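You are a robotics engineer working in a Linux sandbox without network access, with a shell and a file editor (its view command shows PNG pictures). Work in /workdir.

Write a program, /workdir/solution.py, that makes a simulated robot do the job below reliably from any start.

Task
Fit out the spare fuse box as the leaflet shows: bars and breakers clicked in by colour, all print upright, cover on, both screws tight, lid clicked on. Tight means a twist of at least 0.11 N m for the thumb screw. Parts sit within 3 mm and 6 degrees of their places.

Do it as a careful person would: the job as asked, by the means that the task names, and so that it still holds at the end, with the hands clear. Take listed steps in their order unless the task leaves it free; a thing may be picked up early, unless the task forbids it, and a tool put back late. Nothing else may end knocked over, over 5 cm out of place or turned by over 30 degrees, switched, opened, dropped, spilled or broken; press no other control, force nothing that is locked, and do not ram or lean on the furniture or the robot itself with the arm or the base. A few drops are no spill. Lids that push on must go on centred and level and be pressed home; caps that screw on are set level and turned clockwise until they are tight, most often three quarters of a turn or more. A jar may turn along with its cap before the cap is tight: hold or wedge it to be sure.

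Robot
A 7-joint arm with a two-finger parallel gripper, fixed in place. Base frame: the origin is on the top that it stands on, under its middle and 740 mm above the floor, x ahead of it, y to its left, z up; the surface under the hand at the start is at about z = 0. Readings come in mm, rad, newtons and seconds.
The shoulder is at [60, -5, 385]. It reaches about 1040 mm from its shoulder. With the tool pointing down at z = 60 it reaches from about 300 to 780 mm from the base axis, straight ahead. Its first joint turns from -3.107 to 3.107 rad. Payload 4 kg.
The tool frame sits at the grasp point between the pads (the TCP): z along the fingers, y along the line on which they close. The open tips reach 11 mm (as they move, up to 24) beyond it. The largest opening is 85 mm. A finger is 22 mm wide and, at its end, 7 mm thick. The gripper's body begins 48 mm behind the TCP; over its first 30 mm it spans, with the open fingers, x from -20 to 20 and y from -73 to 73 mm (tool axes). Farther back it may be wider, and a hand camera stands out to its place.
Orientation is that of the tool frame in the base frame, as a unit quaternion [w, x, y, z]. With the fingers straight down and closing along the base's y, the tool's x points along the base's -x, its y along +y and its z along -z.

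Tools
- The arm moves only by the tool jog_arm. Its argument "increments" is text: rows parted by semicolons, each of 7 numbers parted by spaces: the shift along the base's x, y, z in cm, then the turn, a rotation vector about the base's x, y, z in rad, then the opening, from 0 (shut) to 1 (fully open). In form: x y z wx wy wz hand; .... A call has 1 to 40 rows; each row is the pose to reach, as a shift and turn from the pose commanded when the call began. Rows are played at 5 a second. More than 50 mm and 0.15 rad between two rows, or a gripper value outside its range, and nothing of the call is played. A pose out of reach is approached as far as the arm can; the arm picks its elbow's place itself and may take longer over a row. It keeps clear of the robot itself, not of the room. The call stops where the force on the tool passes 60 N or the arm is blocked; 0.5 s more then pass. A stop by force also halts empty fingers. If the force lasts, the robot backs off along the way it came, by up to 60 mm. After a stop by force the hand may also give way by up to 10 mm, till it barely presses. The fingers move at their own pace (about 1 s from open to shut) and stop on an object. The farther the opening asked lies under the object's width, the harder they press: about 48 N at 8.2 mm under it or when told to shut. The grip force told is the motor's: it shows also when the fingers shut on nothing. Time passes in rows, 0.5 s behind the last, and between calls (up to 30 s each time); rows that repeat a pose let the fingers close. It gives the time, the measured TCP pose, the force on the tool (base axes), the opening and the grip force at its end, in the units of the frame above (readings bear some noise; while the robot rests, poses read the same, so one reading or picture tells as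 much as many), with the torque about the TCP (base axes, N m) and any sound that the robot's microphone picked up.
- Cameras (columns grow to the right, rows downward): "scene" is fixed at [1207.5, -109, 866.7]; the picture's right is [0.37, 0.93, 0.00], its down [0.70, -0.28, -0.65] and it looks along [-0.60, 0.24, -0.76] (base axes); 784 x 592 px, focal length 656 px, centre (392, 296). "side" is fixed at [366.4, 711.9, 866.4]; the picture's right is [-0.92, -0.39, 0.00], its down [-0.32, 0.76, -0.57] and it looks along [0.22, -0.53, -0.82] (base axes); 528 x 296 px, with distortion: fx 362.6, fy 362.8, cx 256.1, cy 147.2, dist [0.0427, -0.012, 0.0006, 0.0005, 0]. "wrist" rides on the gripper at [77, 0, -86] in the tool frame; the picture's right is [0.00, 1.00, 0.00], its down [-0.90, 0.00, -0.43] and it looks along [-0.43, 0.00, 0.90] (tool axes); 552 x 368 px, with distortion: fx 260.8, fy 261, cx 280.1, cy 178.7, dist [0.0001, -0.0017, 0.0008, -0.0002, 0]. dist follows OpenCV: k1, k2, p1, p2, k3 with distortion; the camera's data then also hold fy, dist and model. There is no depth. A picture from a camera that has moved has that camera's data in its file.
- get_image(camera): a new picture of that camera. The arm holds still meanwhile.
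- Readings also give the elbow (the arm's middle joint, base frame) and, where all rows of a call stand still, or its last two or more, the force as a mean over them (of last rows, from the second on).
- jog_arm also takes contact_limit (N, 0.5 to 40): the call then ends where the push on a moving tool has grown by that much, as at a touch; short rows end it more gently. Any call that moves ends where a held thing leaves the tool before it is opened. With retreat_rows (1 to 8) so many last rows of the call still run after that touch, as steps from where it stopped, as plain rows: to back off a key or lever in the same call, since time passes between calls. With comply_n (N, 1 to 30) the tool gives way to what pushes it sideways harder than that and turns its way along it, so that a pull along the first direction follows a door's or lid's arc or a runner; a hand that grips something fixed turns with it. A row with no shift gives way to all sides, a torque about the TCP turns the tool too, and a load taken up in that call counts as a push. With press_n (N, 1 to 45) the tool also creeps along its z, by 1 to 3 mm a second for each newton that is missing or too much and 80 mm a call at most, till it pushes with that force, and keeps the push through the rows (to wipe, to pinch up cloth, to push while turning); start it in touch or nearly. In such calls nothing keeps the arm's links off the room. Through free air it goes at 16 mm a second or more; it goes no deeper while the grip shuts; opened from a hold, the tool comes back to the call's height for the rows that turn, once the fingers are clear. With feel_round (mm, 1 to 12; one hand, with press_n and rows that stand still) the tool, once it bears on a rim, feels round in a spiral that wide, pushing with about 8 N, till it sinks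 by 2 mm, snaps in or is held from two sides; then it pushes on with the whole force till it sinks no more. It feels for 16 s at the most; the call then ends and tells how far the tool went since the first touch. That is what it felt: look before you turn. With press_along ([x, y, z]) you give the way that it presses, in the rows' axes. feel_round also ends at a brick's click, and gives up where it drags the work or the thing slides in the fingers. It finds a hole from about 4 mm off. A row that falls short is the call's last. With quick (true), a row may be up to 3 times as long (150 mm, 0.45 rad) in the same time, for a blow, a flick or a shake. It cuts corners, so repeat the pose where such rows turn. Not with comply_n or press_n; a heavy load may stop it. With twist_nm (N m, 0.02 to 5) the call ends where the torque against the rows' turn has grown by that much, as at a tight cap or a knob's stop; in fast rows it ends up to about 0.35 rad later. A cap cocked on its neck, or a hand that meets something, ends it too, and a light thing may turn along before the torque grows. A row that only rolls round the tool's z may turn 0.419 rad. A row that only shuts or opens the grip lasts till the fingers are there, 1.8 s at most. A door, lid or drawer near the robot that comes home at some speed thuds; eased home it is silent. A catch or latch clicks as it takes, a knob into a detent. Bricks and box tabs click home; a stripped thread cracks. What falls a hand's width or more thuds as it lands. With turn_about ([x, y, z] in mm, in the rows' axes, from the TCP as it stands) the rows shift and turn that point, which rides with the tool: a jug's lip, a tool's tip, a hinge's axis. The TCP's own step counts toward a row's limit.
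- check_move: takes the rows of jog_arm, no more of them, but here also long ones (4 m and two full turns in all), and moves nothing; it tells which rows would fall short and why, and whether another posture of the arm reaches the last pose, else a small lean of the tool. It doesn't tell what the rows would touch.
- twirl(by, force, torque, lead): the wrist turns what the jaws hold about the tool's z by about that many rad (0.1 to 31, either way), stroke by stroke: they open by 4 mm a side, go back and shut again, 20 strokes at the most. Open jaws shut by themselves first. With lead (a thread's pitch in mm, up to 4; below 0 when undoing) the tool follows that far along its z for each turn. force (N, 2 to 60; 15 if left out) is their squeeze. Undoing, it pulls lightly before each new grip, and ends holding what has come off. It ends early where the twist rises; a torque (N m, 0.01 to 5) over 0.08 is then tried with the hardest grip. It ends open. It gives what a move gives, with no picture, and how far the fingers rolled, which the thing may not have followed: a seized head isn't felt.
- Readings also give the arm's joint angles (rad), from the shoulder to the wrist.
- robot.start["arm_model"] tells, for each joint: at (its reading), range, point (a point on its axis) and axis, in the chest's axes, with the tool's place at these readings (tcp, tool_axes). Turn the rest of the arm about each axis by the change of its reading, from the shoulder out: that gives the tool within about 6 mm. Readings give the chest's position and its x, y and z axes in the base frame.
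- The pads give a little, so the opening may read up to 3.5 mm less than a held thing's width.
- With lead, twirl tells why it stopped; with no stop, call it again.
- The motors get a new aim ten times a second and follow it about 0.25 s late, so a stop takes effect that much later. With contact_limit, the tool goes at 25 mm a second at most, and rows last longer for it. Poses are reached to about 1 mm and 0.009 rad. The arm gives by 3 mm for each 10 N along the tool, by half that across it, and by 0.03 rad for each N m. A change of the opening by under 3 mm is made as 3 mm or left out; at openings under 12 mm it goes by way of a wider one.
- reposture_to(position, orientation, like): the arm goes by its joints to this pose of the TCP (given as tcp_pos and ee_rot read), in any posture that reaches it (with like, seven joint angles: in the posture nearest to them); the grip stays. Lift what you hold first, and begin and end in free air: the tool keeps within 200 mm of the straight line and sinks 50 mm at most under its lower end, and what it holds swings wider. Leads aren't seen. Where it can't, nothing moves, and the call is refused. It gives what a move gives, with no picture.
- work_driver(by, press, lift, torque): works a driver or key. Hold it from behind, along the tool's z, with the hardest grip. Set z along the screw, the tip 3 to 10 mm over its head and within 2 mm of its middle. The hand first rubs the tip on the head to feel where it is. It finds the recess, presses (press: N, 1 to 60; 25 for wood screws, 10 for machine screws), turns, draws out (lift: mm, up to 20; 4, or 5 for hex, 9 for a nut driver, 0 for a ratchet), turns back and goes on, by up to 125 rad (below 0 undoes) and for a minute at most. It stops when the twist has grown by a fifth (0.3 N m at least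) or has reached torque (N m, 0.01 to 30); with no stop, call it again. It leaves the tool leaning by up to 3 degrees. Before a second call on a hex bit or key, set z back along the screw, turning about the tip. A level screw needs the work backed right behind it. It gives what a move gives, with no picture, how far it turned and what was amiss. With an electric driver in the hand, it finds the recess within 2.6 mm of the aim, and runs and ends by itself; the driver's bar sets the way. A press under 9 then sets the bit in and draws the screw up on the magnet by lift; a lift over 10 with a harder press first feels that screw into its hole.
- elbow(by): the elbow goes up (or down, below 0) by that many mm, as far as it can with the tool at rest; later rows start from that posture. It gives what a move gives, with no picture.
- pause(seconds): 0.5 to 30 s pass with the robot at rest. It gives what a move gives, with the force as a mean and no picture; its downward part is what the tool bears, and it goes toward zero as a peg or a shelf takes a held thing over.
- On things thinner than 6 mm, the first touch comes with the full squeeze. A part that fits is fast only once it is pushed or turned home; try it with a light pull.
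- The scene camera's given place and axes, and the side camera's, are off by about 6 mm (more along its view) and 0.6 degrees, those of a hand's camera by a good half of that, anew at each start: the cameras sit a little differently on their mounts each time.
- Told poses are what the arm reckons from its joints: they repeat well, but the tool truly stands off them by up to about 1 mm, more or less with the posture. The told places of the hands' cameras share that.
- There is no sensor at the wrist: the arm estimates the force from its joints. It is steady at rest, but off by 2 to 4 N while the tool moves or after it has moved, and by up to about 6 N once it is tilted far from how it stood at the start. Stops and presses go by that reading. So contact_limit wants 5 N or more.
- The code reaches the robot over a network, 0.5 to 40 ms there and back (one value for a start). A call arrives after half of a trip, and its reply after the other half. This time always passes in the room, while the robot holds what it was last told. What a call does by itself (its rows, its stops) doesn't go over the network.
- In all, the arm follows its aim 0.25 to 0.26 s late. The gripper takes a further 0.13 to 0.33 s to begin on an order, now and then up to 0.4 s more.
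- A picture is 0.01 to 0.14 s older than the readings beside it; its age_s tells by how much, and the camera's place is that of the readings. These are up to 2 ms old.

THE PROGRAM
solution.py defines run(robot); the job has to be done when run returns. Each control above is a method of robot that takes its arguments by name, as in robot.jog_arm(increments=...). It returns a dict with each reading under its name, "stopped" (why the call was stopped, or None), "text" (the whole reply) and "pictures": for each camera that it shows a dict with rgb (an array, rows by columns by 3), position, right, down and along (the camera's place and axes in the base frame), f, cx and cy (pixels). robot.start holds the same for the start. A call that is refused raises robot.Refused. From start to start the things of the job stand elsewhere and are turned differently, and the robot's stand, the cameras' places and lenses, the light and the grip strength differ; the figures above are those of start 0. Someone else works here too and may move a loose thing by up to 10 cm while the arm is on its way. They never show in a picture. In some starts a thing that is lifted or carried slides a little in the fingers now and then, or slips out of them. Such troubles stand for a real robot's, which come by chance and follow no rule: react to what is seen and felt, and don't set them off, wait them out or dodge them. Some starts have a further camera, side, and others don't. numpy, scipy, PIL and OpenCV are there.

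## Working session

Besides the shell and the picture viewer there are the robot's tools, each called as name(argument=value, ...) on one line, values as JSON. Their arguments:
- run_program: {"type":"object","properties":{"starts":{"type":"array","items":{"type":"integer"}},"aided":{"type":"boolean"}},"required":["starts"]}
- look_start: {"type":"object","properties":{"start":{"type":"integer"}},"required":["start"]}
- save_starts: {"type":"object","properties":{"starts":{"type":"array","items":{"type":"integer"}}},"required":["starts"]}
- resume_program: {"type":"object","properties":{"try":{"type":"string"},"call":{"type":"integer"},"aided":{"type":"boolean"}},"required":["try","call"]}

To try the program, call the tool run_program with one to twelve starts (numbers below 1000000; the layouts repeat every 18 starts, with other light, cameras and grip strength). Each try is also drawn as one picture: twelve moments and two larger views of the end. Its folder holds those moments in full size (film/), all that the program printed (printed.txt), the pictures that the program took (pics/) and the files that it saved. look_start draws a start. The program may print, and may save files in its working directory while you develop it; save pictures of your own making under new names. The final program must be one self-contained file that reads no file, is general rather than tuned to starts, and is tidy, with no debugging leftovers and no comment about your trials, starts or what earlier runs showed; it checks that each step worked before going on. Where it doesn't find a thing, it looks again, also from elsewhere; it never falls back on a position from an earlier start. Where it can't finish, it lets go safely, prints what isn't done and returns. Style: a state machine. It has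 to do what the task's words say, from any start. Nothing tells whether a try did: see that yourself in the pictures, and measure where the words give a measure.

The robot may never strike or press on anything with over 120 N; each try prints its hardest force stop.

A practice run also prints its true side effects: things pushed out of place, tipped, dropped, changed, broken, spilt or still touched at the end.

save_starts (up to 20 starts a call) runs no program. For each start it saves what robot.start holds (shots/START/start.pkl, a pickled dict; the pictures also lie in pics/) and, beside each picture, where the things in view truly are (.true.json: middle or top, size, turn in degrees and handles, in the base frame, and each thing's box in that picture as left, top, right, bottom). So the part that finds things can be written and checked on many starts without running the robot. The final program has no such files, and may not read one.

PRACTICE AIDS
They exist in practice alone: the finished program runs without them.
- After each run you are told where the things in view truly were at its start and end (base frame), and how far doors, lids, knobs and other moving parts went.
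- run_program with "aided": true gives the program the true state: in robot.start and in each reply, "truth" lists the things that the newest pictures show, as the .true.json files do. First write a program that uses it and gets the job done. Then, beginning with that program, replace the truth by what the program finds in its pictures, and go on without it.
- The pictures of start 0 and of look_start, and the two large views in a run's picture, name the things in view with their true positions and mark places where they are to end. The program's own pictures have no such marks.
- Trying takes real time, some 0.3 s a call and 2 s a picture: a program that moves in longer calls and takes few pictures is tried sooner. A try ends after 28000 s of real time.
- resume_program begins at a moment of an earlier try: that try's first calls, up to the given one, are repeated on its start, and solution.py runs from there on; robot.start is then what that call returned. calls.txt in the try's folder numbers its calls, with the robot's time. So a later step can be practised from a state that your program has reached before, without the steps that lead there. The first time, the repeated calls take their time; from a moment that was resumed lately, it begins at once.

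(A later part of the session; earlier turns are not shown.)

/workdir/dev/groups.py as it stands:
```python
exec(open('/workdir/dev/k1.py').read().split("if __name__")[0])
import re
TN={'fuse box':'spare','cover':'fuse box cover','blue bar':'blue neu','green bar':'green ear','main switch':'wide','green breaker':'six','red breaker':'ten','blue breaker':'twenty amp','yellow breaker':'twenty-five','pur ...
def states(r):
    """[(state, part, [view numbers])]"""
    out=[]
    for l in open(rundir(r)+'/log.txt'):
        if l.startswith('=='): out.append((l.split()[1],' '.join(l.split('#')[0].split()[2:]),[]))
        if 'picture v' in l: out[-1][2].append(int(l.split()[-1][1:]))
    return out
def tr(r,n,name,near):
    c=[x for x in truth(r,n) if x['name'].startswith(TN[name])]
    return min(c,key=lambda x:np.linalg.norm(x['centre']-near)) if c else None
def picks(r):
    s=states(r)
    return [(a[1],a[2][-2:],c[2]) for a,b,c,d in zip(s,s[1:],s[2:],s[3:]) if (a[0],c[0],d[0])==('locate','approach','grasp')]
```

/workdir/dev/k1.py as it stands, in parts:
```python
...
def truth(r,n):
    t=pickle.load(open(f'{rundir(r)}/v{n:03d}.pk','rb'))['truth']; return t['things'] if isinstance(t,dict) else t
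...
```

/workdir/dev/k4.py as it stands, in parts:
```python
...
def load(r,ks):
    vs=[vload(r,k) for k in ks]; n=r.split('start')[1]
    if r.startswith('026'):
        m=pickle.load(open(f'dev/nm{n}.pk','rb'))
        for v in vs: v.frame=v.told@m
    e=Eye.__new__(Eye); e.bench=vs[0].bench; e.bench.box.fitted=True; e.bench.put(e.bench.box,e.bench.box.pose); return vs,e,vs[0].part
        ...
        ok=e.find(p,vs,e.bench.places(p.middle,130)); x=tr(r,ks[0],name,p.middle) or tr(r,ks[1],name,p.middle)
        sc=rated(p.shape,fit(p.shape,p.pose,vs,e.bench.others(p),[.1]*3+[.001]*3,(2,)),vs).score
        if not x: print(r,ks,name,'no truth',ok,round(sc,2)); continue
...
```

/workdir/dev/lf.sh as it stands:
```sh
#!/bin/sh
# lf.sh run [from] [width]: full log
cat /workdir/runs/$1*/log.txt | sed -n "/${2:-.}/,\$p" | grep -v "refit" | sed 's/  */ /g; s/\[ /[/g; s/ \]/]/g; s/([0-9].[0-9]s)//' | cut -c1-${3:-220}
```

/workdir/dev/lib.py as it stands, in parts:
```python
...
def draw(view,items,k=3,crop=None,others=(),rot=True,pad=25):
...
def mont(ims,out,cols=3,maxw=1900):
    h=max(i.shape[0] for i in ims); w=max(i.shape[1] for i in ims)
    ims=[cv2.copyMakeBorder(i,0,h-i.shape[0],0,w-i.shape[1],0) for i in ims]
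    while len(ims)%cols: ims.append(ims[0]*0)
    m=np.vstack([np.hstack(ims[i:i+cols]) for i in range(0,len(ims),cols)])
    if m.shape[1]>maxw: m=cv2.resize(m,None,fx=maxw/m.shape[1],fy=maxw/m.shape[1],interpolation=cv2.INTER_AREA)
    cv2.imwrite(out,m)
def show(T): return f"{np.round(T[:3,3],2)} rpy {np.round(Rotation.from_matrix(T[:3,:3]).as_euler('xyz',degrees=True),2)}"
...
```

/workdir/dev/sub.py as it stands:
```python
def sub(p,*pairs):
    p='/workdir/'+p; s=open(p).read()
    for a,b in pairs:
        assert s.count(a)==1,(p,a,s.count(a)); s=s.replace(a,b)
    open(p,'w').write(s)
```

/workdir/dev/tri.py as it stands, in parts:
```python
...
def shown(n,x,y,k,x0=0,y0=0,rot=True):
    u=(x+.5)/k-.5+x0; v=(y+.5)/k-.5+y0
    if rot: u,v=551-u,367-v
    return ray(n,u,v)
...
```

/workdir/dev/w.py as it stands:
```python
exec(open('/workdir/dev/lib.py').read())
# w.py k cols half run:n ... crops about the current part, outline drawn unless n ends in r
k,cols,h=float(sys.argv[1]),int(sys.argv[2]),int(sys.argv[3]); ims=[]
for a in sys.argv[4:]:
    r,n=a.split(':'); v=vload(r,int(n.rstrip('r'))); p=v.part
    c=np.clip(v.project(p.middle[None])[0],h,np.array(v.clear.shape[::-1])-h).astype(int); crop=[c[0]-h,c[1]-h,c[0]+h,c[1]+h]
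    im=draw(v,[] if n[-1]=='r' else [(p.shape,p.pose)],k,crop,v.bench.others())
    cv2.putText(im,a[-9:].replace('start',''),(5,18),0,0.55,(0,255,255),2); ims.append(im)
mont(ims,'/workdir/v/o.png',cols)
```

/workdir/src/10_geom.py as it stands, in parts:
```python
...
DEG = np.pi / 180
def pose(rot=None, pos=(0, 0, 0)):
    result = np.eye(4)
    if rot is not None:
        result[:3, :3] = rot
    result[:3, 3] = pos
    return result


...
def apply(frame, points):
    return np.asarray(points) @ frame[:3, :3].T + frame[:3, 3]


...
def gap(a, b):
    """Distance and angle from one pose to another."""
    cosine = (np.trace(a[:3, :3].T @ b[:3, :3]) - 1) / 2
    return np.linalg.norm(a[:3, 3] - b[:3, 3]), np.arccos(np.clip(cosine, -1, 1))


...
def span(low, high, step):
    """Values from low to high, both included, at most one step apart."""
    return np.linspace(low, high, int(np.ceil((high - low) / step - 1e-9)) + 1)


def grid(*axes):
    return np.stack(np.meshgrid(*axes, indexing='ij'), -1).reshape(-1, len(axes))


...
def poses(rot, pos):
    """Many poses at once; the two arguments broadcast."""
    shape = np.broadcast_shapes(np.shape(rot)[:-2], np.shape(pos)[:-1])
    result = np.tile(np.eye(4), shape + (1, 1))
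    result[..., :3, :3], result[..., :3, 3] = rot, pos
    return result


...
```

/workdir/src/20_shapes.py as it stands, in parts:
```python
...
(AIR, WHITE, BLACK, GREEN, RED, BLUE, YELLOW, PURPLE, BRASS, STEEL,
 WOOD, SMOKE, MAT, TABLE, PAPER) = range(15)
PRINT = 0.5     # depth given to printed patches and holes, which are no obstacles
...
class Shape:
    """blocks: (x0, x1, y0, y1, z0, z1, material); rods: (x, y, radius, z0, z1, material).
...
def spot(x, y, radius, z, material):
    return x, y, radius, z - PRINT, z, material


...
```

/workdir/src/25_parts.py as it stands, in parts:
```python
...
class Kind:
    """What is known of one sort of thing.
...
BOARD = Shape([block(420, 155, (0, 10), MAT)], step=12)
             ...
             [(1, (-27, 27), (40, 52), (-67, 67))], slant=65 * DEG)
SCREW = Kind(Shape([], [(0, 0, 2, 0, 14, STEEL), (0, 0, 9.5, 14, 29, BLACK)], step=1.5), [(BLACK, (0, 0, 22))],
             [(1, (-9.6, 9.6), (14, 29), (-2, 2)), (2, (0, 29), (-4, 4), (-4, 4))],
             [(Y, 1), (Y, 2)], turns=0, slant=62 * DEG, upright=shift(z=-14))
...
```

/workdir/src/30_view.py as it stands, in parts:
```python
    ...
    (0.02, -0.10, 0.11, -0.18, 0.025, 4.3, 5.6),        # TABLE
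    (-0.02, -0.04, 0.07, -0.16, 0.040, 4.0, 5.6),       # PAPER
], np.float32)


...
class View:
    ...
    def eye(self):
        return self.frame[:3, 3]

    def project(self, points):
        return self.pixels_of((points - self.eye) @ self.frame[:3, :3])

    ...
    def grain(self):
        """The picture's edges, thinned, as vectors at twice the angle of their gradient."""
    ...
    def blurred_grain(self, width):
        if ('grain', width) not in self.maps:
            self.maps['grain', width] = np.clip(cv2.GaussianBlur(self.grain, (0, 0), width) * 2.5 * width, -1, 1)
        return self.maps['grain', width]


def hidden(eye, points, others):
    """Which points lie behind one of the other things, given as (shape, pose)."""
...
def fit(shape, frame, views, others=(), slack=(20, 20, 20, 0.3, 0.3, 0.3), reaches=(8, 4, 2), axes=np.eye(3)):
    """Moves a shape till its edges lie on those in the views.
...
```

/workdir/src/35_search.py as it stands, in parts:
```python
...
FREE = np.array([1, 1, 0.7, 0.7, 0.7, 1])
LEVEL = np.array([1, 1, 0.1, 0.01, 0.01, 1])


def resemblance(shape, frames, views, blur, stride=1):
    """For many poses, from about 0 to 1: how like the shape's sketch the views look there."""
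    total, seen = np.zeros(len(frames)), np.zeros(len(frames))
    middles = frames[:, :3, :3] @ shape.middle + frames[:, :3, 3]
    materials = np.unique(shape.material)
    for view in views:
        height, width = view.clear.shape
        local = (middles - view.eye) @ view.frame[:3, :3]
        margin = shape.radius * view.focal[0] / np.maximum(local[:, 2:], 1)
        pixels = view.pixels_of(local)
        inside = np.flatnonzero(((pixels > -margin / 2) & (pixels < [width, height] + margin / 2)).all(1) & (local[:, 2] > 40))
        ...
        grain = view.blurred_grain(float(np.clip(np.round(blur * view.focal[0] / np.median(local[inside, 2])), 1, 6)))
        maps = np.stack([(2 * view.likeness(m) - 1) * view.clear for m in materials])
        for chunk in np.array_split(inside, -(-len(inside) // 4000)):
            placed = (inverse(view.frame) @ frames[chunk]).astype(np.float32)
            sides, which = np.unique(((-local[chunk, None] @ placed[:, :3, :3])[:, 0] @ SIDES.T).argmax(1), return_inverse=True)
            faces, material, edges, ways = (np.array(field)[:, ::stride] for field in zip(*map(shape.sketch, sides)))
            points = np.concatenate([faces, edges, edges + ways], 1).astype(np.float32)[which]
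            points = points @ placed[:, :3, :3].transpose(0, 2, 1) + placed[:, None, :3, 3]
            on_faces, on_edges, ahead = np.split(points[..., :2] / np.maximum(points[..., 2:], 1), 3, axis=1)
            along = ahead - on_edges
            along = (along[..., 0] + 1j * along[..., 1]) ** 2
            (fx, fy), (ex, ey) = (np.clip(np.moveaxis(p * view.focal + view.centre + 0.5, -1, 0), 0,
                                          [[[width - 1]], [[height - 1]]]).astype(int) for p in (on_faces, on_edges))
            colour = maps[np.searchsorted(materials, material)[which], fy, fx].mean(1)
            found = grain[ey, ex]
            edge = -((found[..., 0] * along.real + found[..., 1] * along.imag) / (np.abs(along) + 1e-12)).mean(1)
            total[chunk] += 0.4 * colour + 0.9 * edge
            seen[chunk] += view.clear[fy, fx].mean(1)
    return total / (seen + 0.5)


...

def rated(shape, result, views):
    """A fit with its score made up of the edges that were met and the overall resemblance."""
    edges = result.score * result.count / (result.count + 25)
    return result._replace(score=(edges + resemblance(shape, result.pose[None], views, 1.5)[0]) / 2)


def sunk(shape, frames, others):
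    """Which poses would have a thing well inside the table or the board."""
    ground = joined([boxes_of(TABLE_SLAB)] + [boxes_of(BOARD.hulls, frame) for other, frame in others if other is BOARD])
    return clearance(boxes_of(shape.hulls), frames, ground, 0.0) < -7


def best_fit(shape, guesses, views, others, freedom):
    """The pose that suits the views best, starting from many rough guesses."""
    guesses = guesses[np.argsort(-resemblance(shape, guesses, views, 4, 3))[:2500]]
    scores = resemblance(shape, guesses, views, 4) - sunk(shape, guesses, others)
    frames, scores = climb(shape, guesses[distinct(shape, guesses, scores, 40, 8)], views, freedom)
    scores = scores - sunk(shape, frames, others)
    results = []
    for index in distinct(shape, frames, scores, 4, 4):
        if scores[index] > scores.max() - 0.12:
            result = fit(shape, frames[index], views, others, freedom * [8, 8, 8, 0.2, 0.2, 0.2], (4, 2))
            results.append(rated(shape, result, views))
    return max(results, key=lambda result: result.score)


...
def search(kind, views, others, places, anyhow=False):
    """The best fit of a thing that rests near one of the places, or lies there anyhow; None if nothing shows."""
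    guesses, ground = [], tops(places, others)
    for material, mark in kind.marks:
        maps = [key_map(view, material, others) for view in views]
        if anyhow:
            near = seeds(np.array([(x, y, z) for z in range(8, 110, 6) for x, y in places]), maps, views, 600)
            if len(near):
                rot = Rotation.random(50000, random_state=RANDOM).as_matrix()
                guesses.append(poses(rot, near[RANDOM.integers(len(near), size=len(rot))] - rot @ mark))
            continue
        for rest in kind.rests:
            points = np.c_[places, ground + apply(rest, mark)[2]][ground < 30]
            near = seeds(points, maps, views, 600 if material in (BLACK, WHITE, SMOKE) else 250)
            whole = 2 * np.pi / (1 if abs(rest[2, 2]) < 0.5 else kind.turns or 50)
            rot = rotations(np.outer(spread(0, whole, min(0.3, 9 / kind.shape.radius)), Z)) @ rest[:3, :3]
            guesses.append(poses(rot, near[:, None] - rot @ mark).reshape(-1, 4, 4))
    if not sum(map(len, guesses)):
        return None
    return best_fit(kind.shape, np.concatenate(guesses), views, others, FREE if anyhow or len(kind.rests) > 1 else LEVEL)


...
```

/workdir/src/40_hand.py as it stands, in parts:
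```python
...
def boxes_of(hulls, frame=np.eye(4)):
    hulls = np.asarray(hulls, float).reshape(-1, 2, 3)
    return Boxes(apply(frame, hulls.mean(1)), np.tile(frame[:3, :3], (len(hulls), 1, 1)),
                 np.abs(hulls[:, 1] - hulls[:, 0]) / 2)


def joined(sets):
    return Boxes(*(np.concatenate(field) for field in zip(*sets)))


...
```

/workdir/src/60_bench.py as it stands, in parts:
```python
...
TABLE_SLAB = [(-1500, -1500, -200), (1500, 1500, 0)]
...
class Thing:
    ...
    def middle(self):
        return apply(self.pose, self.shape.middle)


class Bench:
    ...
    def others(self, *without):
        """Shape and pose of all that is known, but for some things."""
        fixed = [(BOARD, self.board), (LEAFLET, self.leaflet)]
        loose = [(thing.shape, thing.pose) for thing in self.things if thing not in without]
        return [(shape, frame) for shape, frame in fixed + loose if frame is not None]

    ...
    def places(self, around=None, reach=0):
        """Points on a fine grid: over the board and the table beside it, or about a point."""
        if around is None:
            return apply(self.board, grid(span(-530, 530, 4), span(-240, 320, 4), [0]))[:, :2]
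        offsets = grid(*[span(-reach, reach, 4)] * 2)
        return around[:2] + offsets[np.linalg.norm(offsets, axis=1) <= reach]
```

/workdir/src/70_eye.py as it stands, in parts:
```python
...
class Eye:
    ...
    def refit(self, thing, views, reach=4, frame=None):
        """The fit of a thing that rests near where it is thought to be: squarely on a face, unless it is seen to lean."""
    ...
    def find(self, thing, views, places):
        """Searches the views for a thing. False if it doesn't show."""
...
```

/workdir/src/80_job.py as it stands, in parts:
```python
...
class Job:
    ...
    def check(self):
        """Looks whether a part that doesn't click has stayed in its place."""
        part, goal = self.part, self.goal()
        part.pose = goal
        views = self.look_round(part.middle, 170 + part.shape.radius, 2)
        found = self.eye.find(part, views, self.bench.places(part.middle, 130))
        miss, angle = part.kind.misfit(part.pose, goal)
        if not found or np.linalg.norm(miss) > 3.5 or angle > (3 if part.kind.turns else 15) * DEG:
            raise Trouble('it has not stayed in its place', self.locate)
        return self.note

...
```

```bash
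cd /workdir; export OMP_NUM_THREADS=1 OPENBLAS_NUM_THREADS=1; ONLY=screw python3 dev/k4.py 026_start3 026_start0 026_start4 026_start10 026_start14; python3 dev/w.py 4 4 45 026_start3:174r 026_start3:175r 026_start3:185r 026_start3:186r 026_start3:171r 026_start3:182r 026_start3:184r 026_start3:180r
```

```text
3 163 check left screw True [ 1.2 -1.2  0.2] tilt 0/5 0.76
3 165 locate right screw True [ 1.5 -2.7 -0.2] tilt 90/90 0.58
3 174 check right screw True [-3.5  4.4 -9.5] tilt 90/0 0.56
3 176 locate right screw True [-3.8  4.8 -9.5] tilt 90/0 0.41
3 185 check right screw True [ 4.1  4.2 -9.4] tilt 90/0 0.57
026_start3 7 median [ 1.24 -1.16 -0.7   0.57]
0 201 check left screw True [ 0.2  0.5 -0.7] tilt 0/3 0.79
0 214 check right screw True [ 0.7  0.3 -0.4] tilt 90/90 0.67
0 232 check right screw True [ 0.9 -0.5 -0.2] tilt 0/2 0.82
026_start0 11 median [ 0.94  0.26 -0.29  0.62]
4 138 check left screw True [-0.8 -1.8 -4.4] tilt 0/0 0.54
4 152 check right screw True [-0.7  0.5 -0.2] tilt 0/2 0.80
026_start4 6 median [-0.27  0.23 -0.13  0.59]
10 141 check left screw True [ 1.5  0.5 -0.1] tilt 0/3 0.82
10 159 check right screw True [ 0.6  0.9 -0.5] tilt 0/4 0.82
026_start10 5 median [ 0.82  0.49 -0.48  0.7 ]
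14 130 check right screw True [ 0.  -0.7 -0.5] tilt 0/5 0.80
14 141 check left screw True [ 0.8 -0.6 -0.3] tilt 0/1 0.81
026_start14 5 median [ 0.4  -1.03 -0.34  0.66]
```

View /workdir/v/o.png

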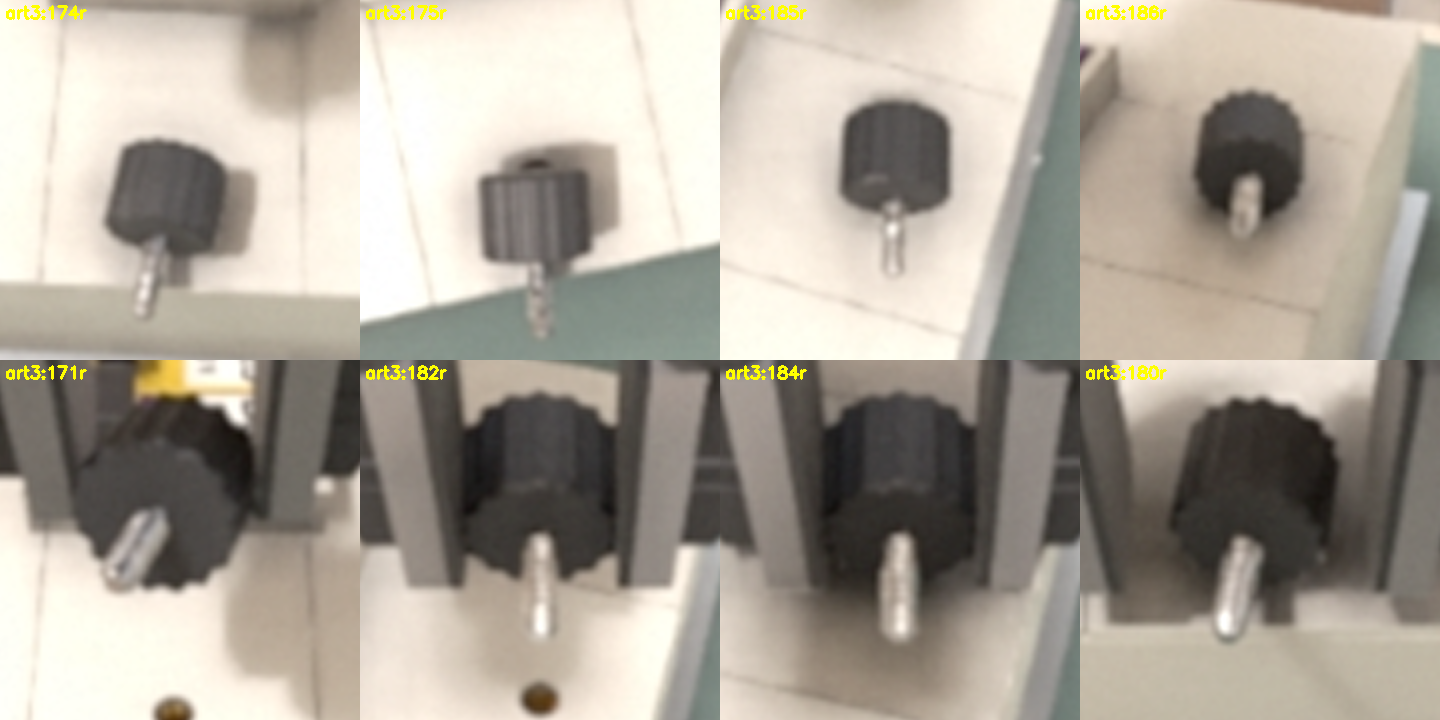

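```bash
cd /workdir; export OMP_NUM_THREADS=1 OPENBLAS_NUM_THREADS=1; cat > /tmp/e.py <<'E'
exec(open('/workdir/dev/sub.py').read())
sub('src/35_search.py',("[ground < 30]","[(ground < 30) | (np.abs(ground - DECK) < 2)]"),
("LEVEL = np.array([1, 1, 0.1, 0.01, 0.01, 1])\n","LEVEL = np.array([1, 1, 0.1, 0.01, 0.01, 1])\nDECK = 72.0     # height of the fitted cover's top, on which a thing may be left lying\n"))
sub('src/80_job.py',("if not found or np.linalg.norm(miss) > 3.5 or angle","if not found or np.linalg.norm(miss[:2]) > 3.5 or not -6 < miss[2] < 3 or angle"))
E
python3 /tmp/e.py; ONLY=screw python3 dev/k4.py 026_start3 026_start4; dev/lf.sh 026_start6 . 200 | grep -n "TROUBLE" | head; grep -B12 -m1 "TROUBLE" runs/026_start6/log.txt | cut -c1-220; cat dev/k3.py
```

```text
3 163 check left screw True [ 0.9  0.2 -1.8] tilt 0/10 0.75
3 165 locate right screw True [ 1.5 -2.7 -0.2] tilt 90/90 0.58
3 174 check right screw True [ 0.4 -1.7 -0.6] tilt 90/90 0.63
3 185 check right screw True [ 0.2 -1.8 -0.7] tilt 90/90 0.64
026_start3 7 median [ 0.9  -1.66 -0.56  0.63]
4 138 check left screw True [-0.8 -1.8 -4.4] tilt 0/0 0.53
4 143 locate right screw True [6.3 2.9 6.8] tilt 0/90 0.46
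4 152 check right screw True [-0.7  0.6 -0.3] tilt 0/2 0.81
026_start4 6 median [-0.28  0.3  -0.12  0.59]
138:!! TROUBLE green bar it is not where it was
158:!! TROUBLE green bar it is not where it was
176:!! TROUBLE green bar it is not where it was
194:!! TROUBLE green bar it is not where it was
212:!! TROUBLE green bar it is not where it was
230:!! TROUBLE green bar it is not where it was
249:!! TROUBLE green bar it is not where it was
268:!! TROUBLE green bar it is not where it was
286:!! TROUBLE green bar it is not where it was
304:!! TROUBLE green bar it is not where it was
   #75 t=146 jog_ax22  -> [617.9  96.6 119. ] F[ 1.9 -1.7  1.8] w66.0  
   #76 t=150 jog_ax15  -> [610.2  86.5 121.5] F[ 2.1 -1.8 -0.2] w66.0  
== approach green bar #76 t=150 real=241
   #77 picture v028
   refit green bar x1 0.47 n208 moved [ 0.72 -0.12 -0.14] 0.2deg (0.1s)
   refit green bar x3 0.68 n564 moved [ 0.12 -0.13  0.29] 0.0deg (0.1s)
   track green bar True moved [ 0.12 -0.13  0.29] 0.0deg TRUE [ 24.8   0.4 107.5] err [-0.2 -0.6 -0.2] tilt 90/90  (0.3s)
   #78 t=153 jog_ax5 conta=7.0 -> [620.8  94.1  68.3] F[ 1.8 -2.   2.4] w66.0  
   #79 picture v029
   refit green bar x1 0.44 n208 moved [ 0.09  0.14 -0.28] 0.0deg (0.1s)
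   track green bar False moved [0. 0. 0.] 0.0deg TRUE [ 9.5  0.5 54.9] err [-0.2 -0.6 -0.2] tilt 90/90  (0.2s)
   #80 t=155 jog_ax6  -> [609.9  85.5 121.6] F[ 4.3 -2.1 -0.2] w66.0  
!! TROUBLE green bar it is not where it was
exec(open('/workdir/dev/k1.py').read().split("if __name__")[0])
for n in sys.argv[1:]:
    r=f'026_start{n}'; vs=[vload(r,k) for k in range(3,10)]; b=vload(r,10).bench; g=vload(r,10).s['gain']
    vs2=[View(v.picture,g) for v in vs]
    for a,c in zip(vs2,vs): a.clear=c.clear
    b.box.fitted=True; b.put(b.box,b.box.pose)
    m,T=calibrate(BOX.shape,b.box.pose,vs2,np.eye(4)); pickle.dump(m,open(f'dev/nm{n}.pk','wb'))
    print(n,'mine',ms(m),'true',ms(pickle.load(open(f'dev/tm{n}.pk','rb'))),T[:3,3],flush=True)
```

```bash
cd /workdir; export OMP_NUM_THREADS=1 OPENBLAS_NUM_THREADS=1; cat > /tmp/e.py <<'E'
exec(open('/workdir/dev/k4.py').read().split("if __name__")[0])
vs,e,p=load('026_start6',[29]); v=vs[0]; others=e.bench.others(p)
st=e.refit(p,[v]); guesses = poses(np.eye(3), grid(*[span(-100, 100, 5)] * 2, [0])) @ p.pose
o=best_fit(p.shape,guesses,[v],others,LEVEL); print(st.score,o.score,o.count,gap(o.pose,st.pose))
a=draw(v,[(p.shape,st.pose),(p.shape,o.pose)],1.7,None,others)
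vs,e,p=load('026_start4',[143,144]); 
ims=[a]
for k in range(4):
    r=search(p.kind,vs,e.bench.others(p),e.bench.places(p.middle,130)); print(r.score,show(r.pose))
r2=e.refit(p,vs); print(r2.score,show(r2.pose), tr('026_start4',143,'right screw',p.middle))
for v in vs:
    c=v.project(p.middle[None])[0]; ims.append(draw(v,[(p.shape,r.pose)],5,[c[0]-60,c[1]-60,c[0]+60,c[1]+60],e.bench.others(p)))
mont(ims,'v/o.png',3)
E
python3 /tmp/e.py
```

```text
0.4535356586463598 0.793537501342848 0.0 (np.float64(113.78740721356482), np.float64(0.24281579286384636))
0.45662403424973774 [332.28  55.15  12.1 ] rpy [ 1.01 16.42 -4.19]
0.49513938838943616 [338.99  54.07  11.96] rpy [ 0.32  1.38 20.82]
0.491810283211974 [483.72  67.36  87.8 ] rpy [ 92.91  74.94 -68.87]
0.48302192759173546 [339.81  54.7   11.96] rpy [  1.32  -0.18 -14.05]
0.4439194228500473 [339.78  54.2   12.44] rpy [ 0.   -0.   72.84] {'name': 'thumb screw', 'centre': [339.0, 54.0, 27.0], 'size': [20.0, 20.0, 29.0], 'yaw': 135.0, 'tilt': 0, 'foot_top_z': [12.0, 41.0]}
```

View /workdir/v/o.png

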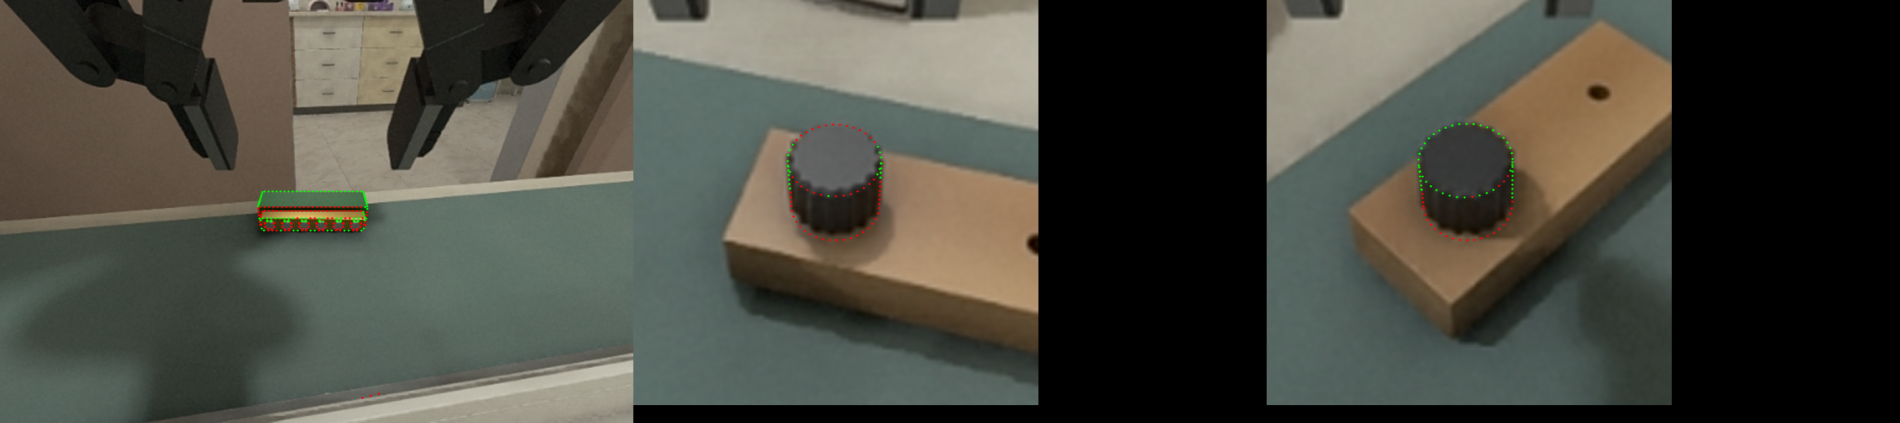

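```bash
cd /workdir; export OMP_NUM_THREADS=1 OPENBLAS_NUM_THREADS=1; cat > /tmp/e.py <<'E'
exec(open('/workdir/dev/sub.py').read())
sub('src/30_view.py',("""            self.maps['grain', width] = np.clip(cv2.GaussianBlur(self.grain, (0, 0), width) * 2.5 * width, -1, 1)
""","""            blurred = cv2.GaussianBlur(self.grain, (0, 0), width) * self.clear[..., None]
            self.maps['grain', width] = np.clip(2.5 * width * blurred, -1, 1)
"""),("""    (-0.02, -0.04, 0.07, -0.16, 0.040, 4.0, 5.6),       # PAPER
""","""    (-0.02, -0.04, 0.07, -0.16, 0.040, 4.0, 5.6),       # PAPER
    (-0.03, -0.01, 0.07, -0.11, 0.050, 0.0, 4.8),       # SHEEN
"""))
sub('src/20_shapes.py',(" WOOD, SMOKE, MAT, TABLE, PAPER) = range(15)"," WOOD, SMOKE, MAT, TABLE, PAPER, SHEEN) = range(16)"))
sub('src/25_parts.py',("""SCREW = Kind(Shape([], [(0, 0, 2, 0, 14, STEEL), (0, 0, 9.5, 14, 29, BLACK)], step=1.5), [(BLACK, (0, 0, 22))],
             [(1,""","""SCREW = Kind(Shape([], [(0, 0, 2, 0, 14, STEEL), (0, 0, 9.5, 14, 29, BLACK), spot(0, 0, 9.49, 29, SHEEN)], step=1.5),
             [(BLACK, (0, 0, 22))], [(1,"""))
sub('src/35_search.py',("""def resemblance(shape, frames, views, blur, stride=1):
    \"\"\"For many poses, from about 0 to 1: how like the shape's sketch the views look there.\"\"\"
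""","""def resemblance(shape, frames, views, blur, stride=1, others=()):
    \"\"\"For many poses, from about 0 to 1: how like the shape's sketch the views look there, where no others hide it.\"\"\"
"""),
("""            on_faces, on_edges, ahead =""","""            shown = ~hidden(view.eye, apply(view.frame, points.reshape(-1, 3)), others) if others else np.ones(points[..., 0].size, bool)
            face_shown, edge_shown, _ = np.split(shown.reshape(len(chunk), -1), 3, axis=1)
            on_faces, on_edges, ahead ="""),
("""            colour = maps[np.searchsorted(materials, material)[which], fy, fx].mean(1)
            found = grain[ey, ex]
""","""            colour = (maps[np.searchsorted(materials, material)[which], fy, fx] * face_shown).mean(1)
            found = grain[ey, ex] * edge_shown[..., None]
"""),("view.clear[fy, fx].mean(1)","(view.clear[fy, fx] * face_shown).mean(1)"),
("""def rated(shape, result, views):
    \"\"\"A fit with its score made up of the edges that were met and the overall resemblance.\"\"\"
    edges = result.score * result.count / (result.count + 25)
    return result._replace(score=(edges + resemblance(shape, result.pose[None], views, 1.5)[0]) / 2)
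""","""def rated_fit(shape, frame, views, others, *settings):
    \"\"\"A fit with its score made up of the edges that were met and the overall resemblance.\"\"\"
    result = fit(shape, frame, views, others, *settings)
    edges = result.score * result.count / (result.count + 25)
    return result._replace(score=(edges + resemblance(shape, result.pose[None], views, 1.5, 1, others)[0]) / 2)
"""),
("""            result = fit(shape, frames[index], views, others, freedom * [8, 8, 8, 0.2, 0.2, 0.2], (4, 2))
            results.append(rated(shape, result, views))
""","""            results.append(rated_fit(shape, frames[index], views, others, freedom * [8, 8, 8, 0.2, 0.2, 0.2], (4, 2)))
"""),
('''"""Which poses would have a thing well inside the table or the board."""
    ground = joined([boxes_of(TABLE_SLAB)] + [boxes_of(BOARD.hulls, frame) for other, frame in others if other is BOARD])''',
'''"""Which poses would have a thing well inside the table, the board or its own twin."""
    ground = joined([boxes_of(TABLE_SLAB)] + [boxes_of(other.hulls, frame) for other, frame in others if other in (BOARD, shape)])'''))
import re
s=open('/workdir/src/70_eye.py').read()
s=re.sub(r"rated\(shape, fit\((.*)\), (views|\[view\])\)",r"rated_fit(\1)",s); open('/workdir/src/70_eye.py','w').write(s)
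s=open('/workdir/dev/k4.py').read().replace("rated(p.shape,fit(p.shape,p.pose,vs,e.bench.others(p),[.1]*3+[.001]*3,(2,)),vs)","rated_fit(p.shape,p.pose,vs,e.bench.others(p),[.1]*3+[.001]*3,(2,))"); open('/workdir/dev/k4.py','w').write(s)
E
python3 /tmp/e.py; grep -n "rated" src/70_eye.py | cut -c1-170
cat > dev/k5.py <<'E'
exec(open('/workdir/dev/k4.py').read().split("if __name__")[0])
# screws: repeated searches, scores of right and wrong fits
_rf=rated_fit; ALL=[]
def rated_fit(*a):
    r=_rf(*a); ALL.append(r); return r
for r in sys.argv[1:]:
    for st,name,ks in states(r):
        if st not in('locate','check') or len(ks)!=2 or not re.search(os.environ.get('ONLY','screw'),name): continue
        res=[]; ALL.clear()
        for rep in range(3):
            vs,e,p=load(r,ks)
            if p.pose is None: break
            ok=e.find(p,vs,e.bench.places(p.middle,130)); x=tr(r,ks[0],name,p.middle) or tr(r,ks[1],name,p.middle)
            if x is None: break
            good=lambda T: np.linalg.norm(apply(T,p.shape.middle)-x['centre'])<5 and abs(np.arccos(min(1,T[2,2]))/DEG-x['tilt'])<15
            res.append(int(ok and good(p.pose)))
        if res: print(r[9:],ks[0],st,x['tilt'],res,'right %.2f wrong %.2f'%tuple(max([a.score for a in ALL if good(a.pose)==g]+[0]) for g in (1,0)),(p.middle-x['centre']).round(1),flush=True)
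E
(python3 dev/k5.py 026_start3 026_start0 > /tmp/a.txt 2>&1 &) ; python3 dev/k5.py 026_start4 026_start10 026_start14; sleep 5; cat /tmp/a.txt
```

```text
15:        self.gain, self.mount, self.calibrated = np.ones(3), np.eye(4), False
45:        square = rated_fit(shape, square, views, others, [6, 6, 0.4, 0.002, 0.002, 0.1], reaches)
48:        leaning = rated_fit(shape, frame, views, others, [6, 6, 1.0, 0.05, 0.05, 0.1], reaches)
63:            alone = rated_fit(shape, jointly.pose, [view], others, [0.3] * 3 + [0.002] * 3, (2,))
88:        stayed = rated_fit(shape, thing.pose, [view], others, [0.5] * 3 + [0.012] * 3, (3, 2), axes)
90:        slides = [rated_fit(shape, frame, [view], others, freedom * [4, 4, 4, 0.1, 0.1, 0.1], (4, 2, 2), axes)
4 122 locate 90 [1, 1, 1] right 0.75 wrong 0.64 [-1.  -0.3  0.2]
4 129 locate 90 [1, 1, 1] right 0.74 wrong 0.00 [ 0.3  0.2 -0.1]
4 138 check 0 [1, 1, 1] right 0.84 wrong 0.67 [-0.2  0.7  1.1]
4 140 locate 0 [1, 1, 1] right 0.63 wrong 0.50 [0.9 0.2 0. ]
4 143 locate 0 [1, 1, 1] right 0.63 wrong 0.54 [ 0.8 -0.2  0.3]
4 152 check 0 [1, 1, 1] right 0.81 wrong 0.71 [-0.6  0.5 -0.3]
10 132 locate 90 [1, 1, 1] right 0.77 wrong 0.65 [ 0.1 -0.2 -0.4]
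10 141 check 0 [1, 1, 1] right 0.84 wrong 0.72 [ 1.1 -0.3  0.4]
10 143 locate 90 [1, 1, 1] right 0.63 wrong 0.58 [ 0.8  0.4 -0.5]
10 150 locate 90 [1, 1, 1] right 0.67 wrong 0.55 [ 1.4  0.5 -0.2]
10 159 check 0 [1, 1, 1] right 0.79 wrong 0.73 [ 1.5  2.7 -1.5]
14 115 locate 90 [1, 1, 1] right 0.59 wrong 0.59 [ 0.8 -1.3  1.6]
14 121 locate 90 [1, 1, 1] right 0.67 wrong 0.59 [-0.6 -1.8 -0.2]
14 130 check 0 [1, 1, 1] right 0.76 wrong 0.65 [-0.2 -0.3 -1. ]
14 132 locate 0 [1, 1, 1] right 0.63 wrong 0.54 [ 1.8 -2.   1. ]
14 141 check 0 [1, 1, 1] right 0.85 wrong 0.70 [ 0.7 -0.6 -0.6]
3 147 locate 90 [1, 1, 1] right 0.66 wrong 0.48 [ 1.5 -1.2 -0.5]
3 154 locate 90 [1, 1, 1] right 0.73 wrong 0.00 [ 0.9 -1.9 -0.8]
3 163 check 0 [1, 1, 1] right 0.74 wrong 0.68 [ 1.3 -1.2 -0.9]
3 165 locate 90 [1, 1, 1] right 0.69 wrong 0.56 [ 1.5 -2.9 -0.1]
3 174 check 90 [1, 1, 1] right 0.67 wrong 0.59 [ 0.5 -1.8 -0.8]
3 176 locate 90 [1, 1, 1] right 0.72 wrong 0.55 [ 0.5 -1.6 -0.2]
3 185 check 90 [1, 1, 1] right 0.72 wrong 0.69 [ 0.2 -1.9 -0.9]
0 172 locate 0 [0, 1, 0] right 0.00 wrong 0.69 [110.9 -75.1   4.5]
0 177 locate 90 [0, 0, 0] right 0.51 wrong 0.54 [120.4 -57.1   2.4]
0 182 locate 90 [1, 1, 1] right 0.51 wrong 0.50 [ 0.9 -0.2 -0.3]
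0 187 locate 90 [1, 1, 1] right 0.52 wrong 0.47 [ 0.6 -0.1 -0.3]
0 192 locate 90 [1, 1, 0] right 0.53 wrong 0.53 [139.  -35.1   5. ]
0 201 check 0 [1, 1, 1] right 0.75 wrong 0.69 [-1.1  2.  -2. ]
0 203 locate 0 [1, 1, 1] right 0.63 wrong 0.43 [ 1.7 -0.5  0.4]
0 214 check 0 [0, 0, 0] right 0.00 wrong 0.61 [125.1 -52.3   6.5]
0 216 locate 90 [0, 0, 0] right 0.55 wrong 0.62 [-6.1 34.4 10. ]
0 223 locate 90 [1, 1, 1] right 0.60 wrong 0.58 [ 0.3 -0.7 -0.4]
0 232 check 0 [1, 1, 1] right 0.84 wrong 0.73 [ 0.9 -0.5 -0.7]
```

```bash
cd /workdir; export OMP_NUM_THREADS=1 OPENBLAS_NUM_THREADS=1; cat > /tmp/e.py <<'E'
exec(open('/workdir/dev/k4.py').read().split("if __name__")[0])
ims=[]
for k in (172,177,214,216):
    vs,e,p=load('026_start0',[k,k+1]); P=p.pose
    ok=e.find(p,vs,e.bench.places(p.middle,130)); print(k,p.name,ok,show(P),show(p.pose),[ (x['centre'],x['tilt']) for x in truth('026_start0',k) if 'thumb' in x['name']],[None if s.pose is None else s.middle.round() for s in e.bench.screws])
    for v in vs: ims.append(draw(v,[(p.shape,p.pose)],1.15,None,e.bench.others(p)))
mont(ims,'v/o.png',3)
E
python3 /tmp/e.py
```

```text
172 left screw True [280.01 167.09  22.  ] rpy [ 89.99  88.02 147.62] [279.69 167.25  19.78] rpy [-90.02  79.48 -34.49] [([287.0, 179.0, 20.0], 90), ([308.0, 226.0, 27.0], 0)] [array([288., 179.,  20.]), array([309., 226.,  28.])]
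177 left screw True [280.23 167.42  21.96] rpy [-179.22   90.   -123.14] [417.99 116.2   30.76] rpy [-156.2    49.97   -1.79] [([287.0, 179.0, 20.0], 90), ([308.0, 226.0, 27.0], 0)] [array([408., 122.,  22.]), array([309., 226.,  28.])]
214 right screw True [608.64  20.57  64.74] rpy [  0.     0.02 -41.02] [585.16 114.54  88.07] rpy [133.55  75.98   1.07] [([450.0, 157.0, 77.0], 0), ([654.0, -1.0, 20.0], 90)] [array([450., 158.,  77.]), array([576., 104.,  86.])]
216 right screw True [643.67   8.66  20.11] rpy [90.28 88.72 50.33] [645.76  57.87  32.05] rpy [-138.47   22.36 -152.85] [([450.0, 157.0, 77.0], 0), ([654.0, -1.0, 20.0], 90)] [array([450., 158.,  77.]), array([654.,  51.,  22.])]
```

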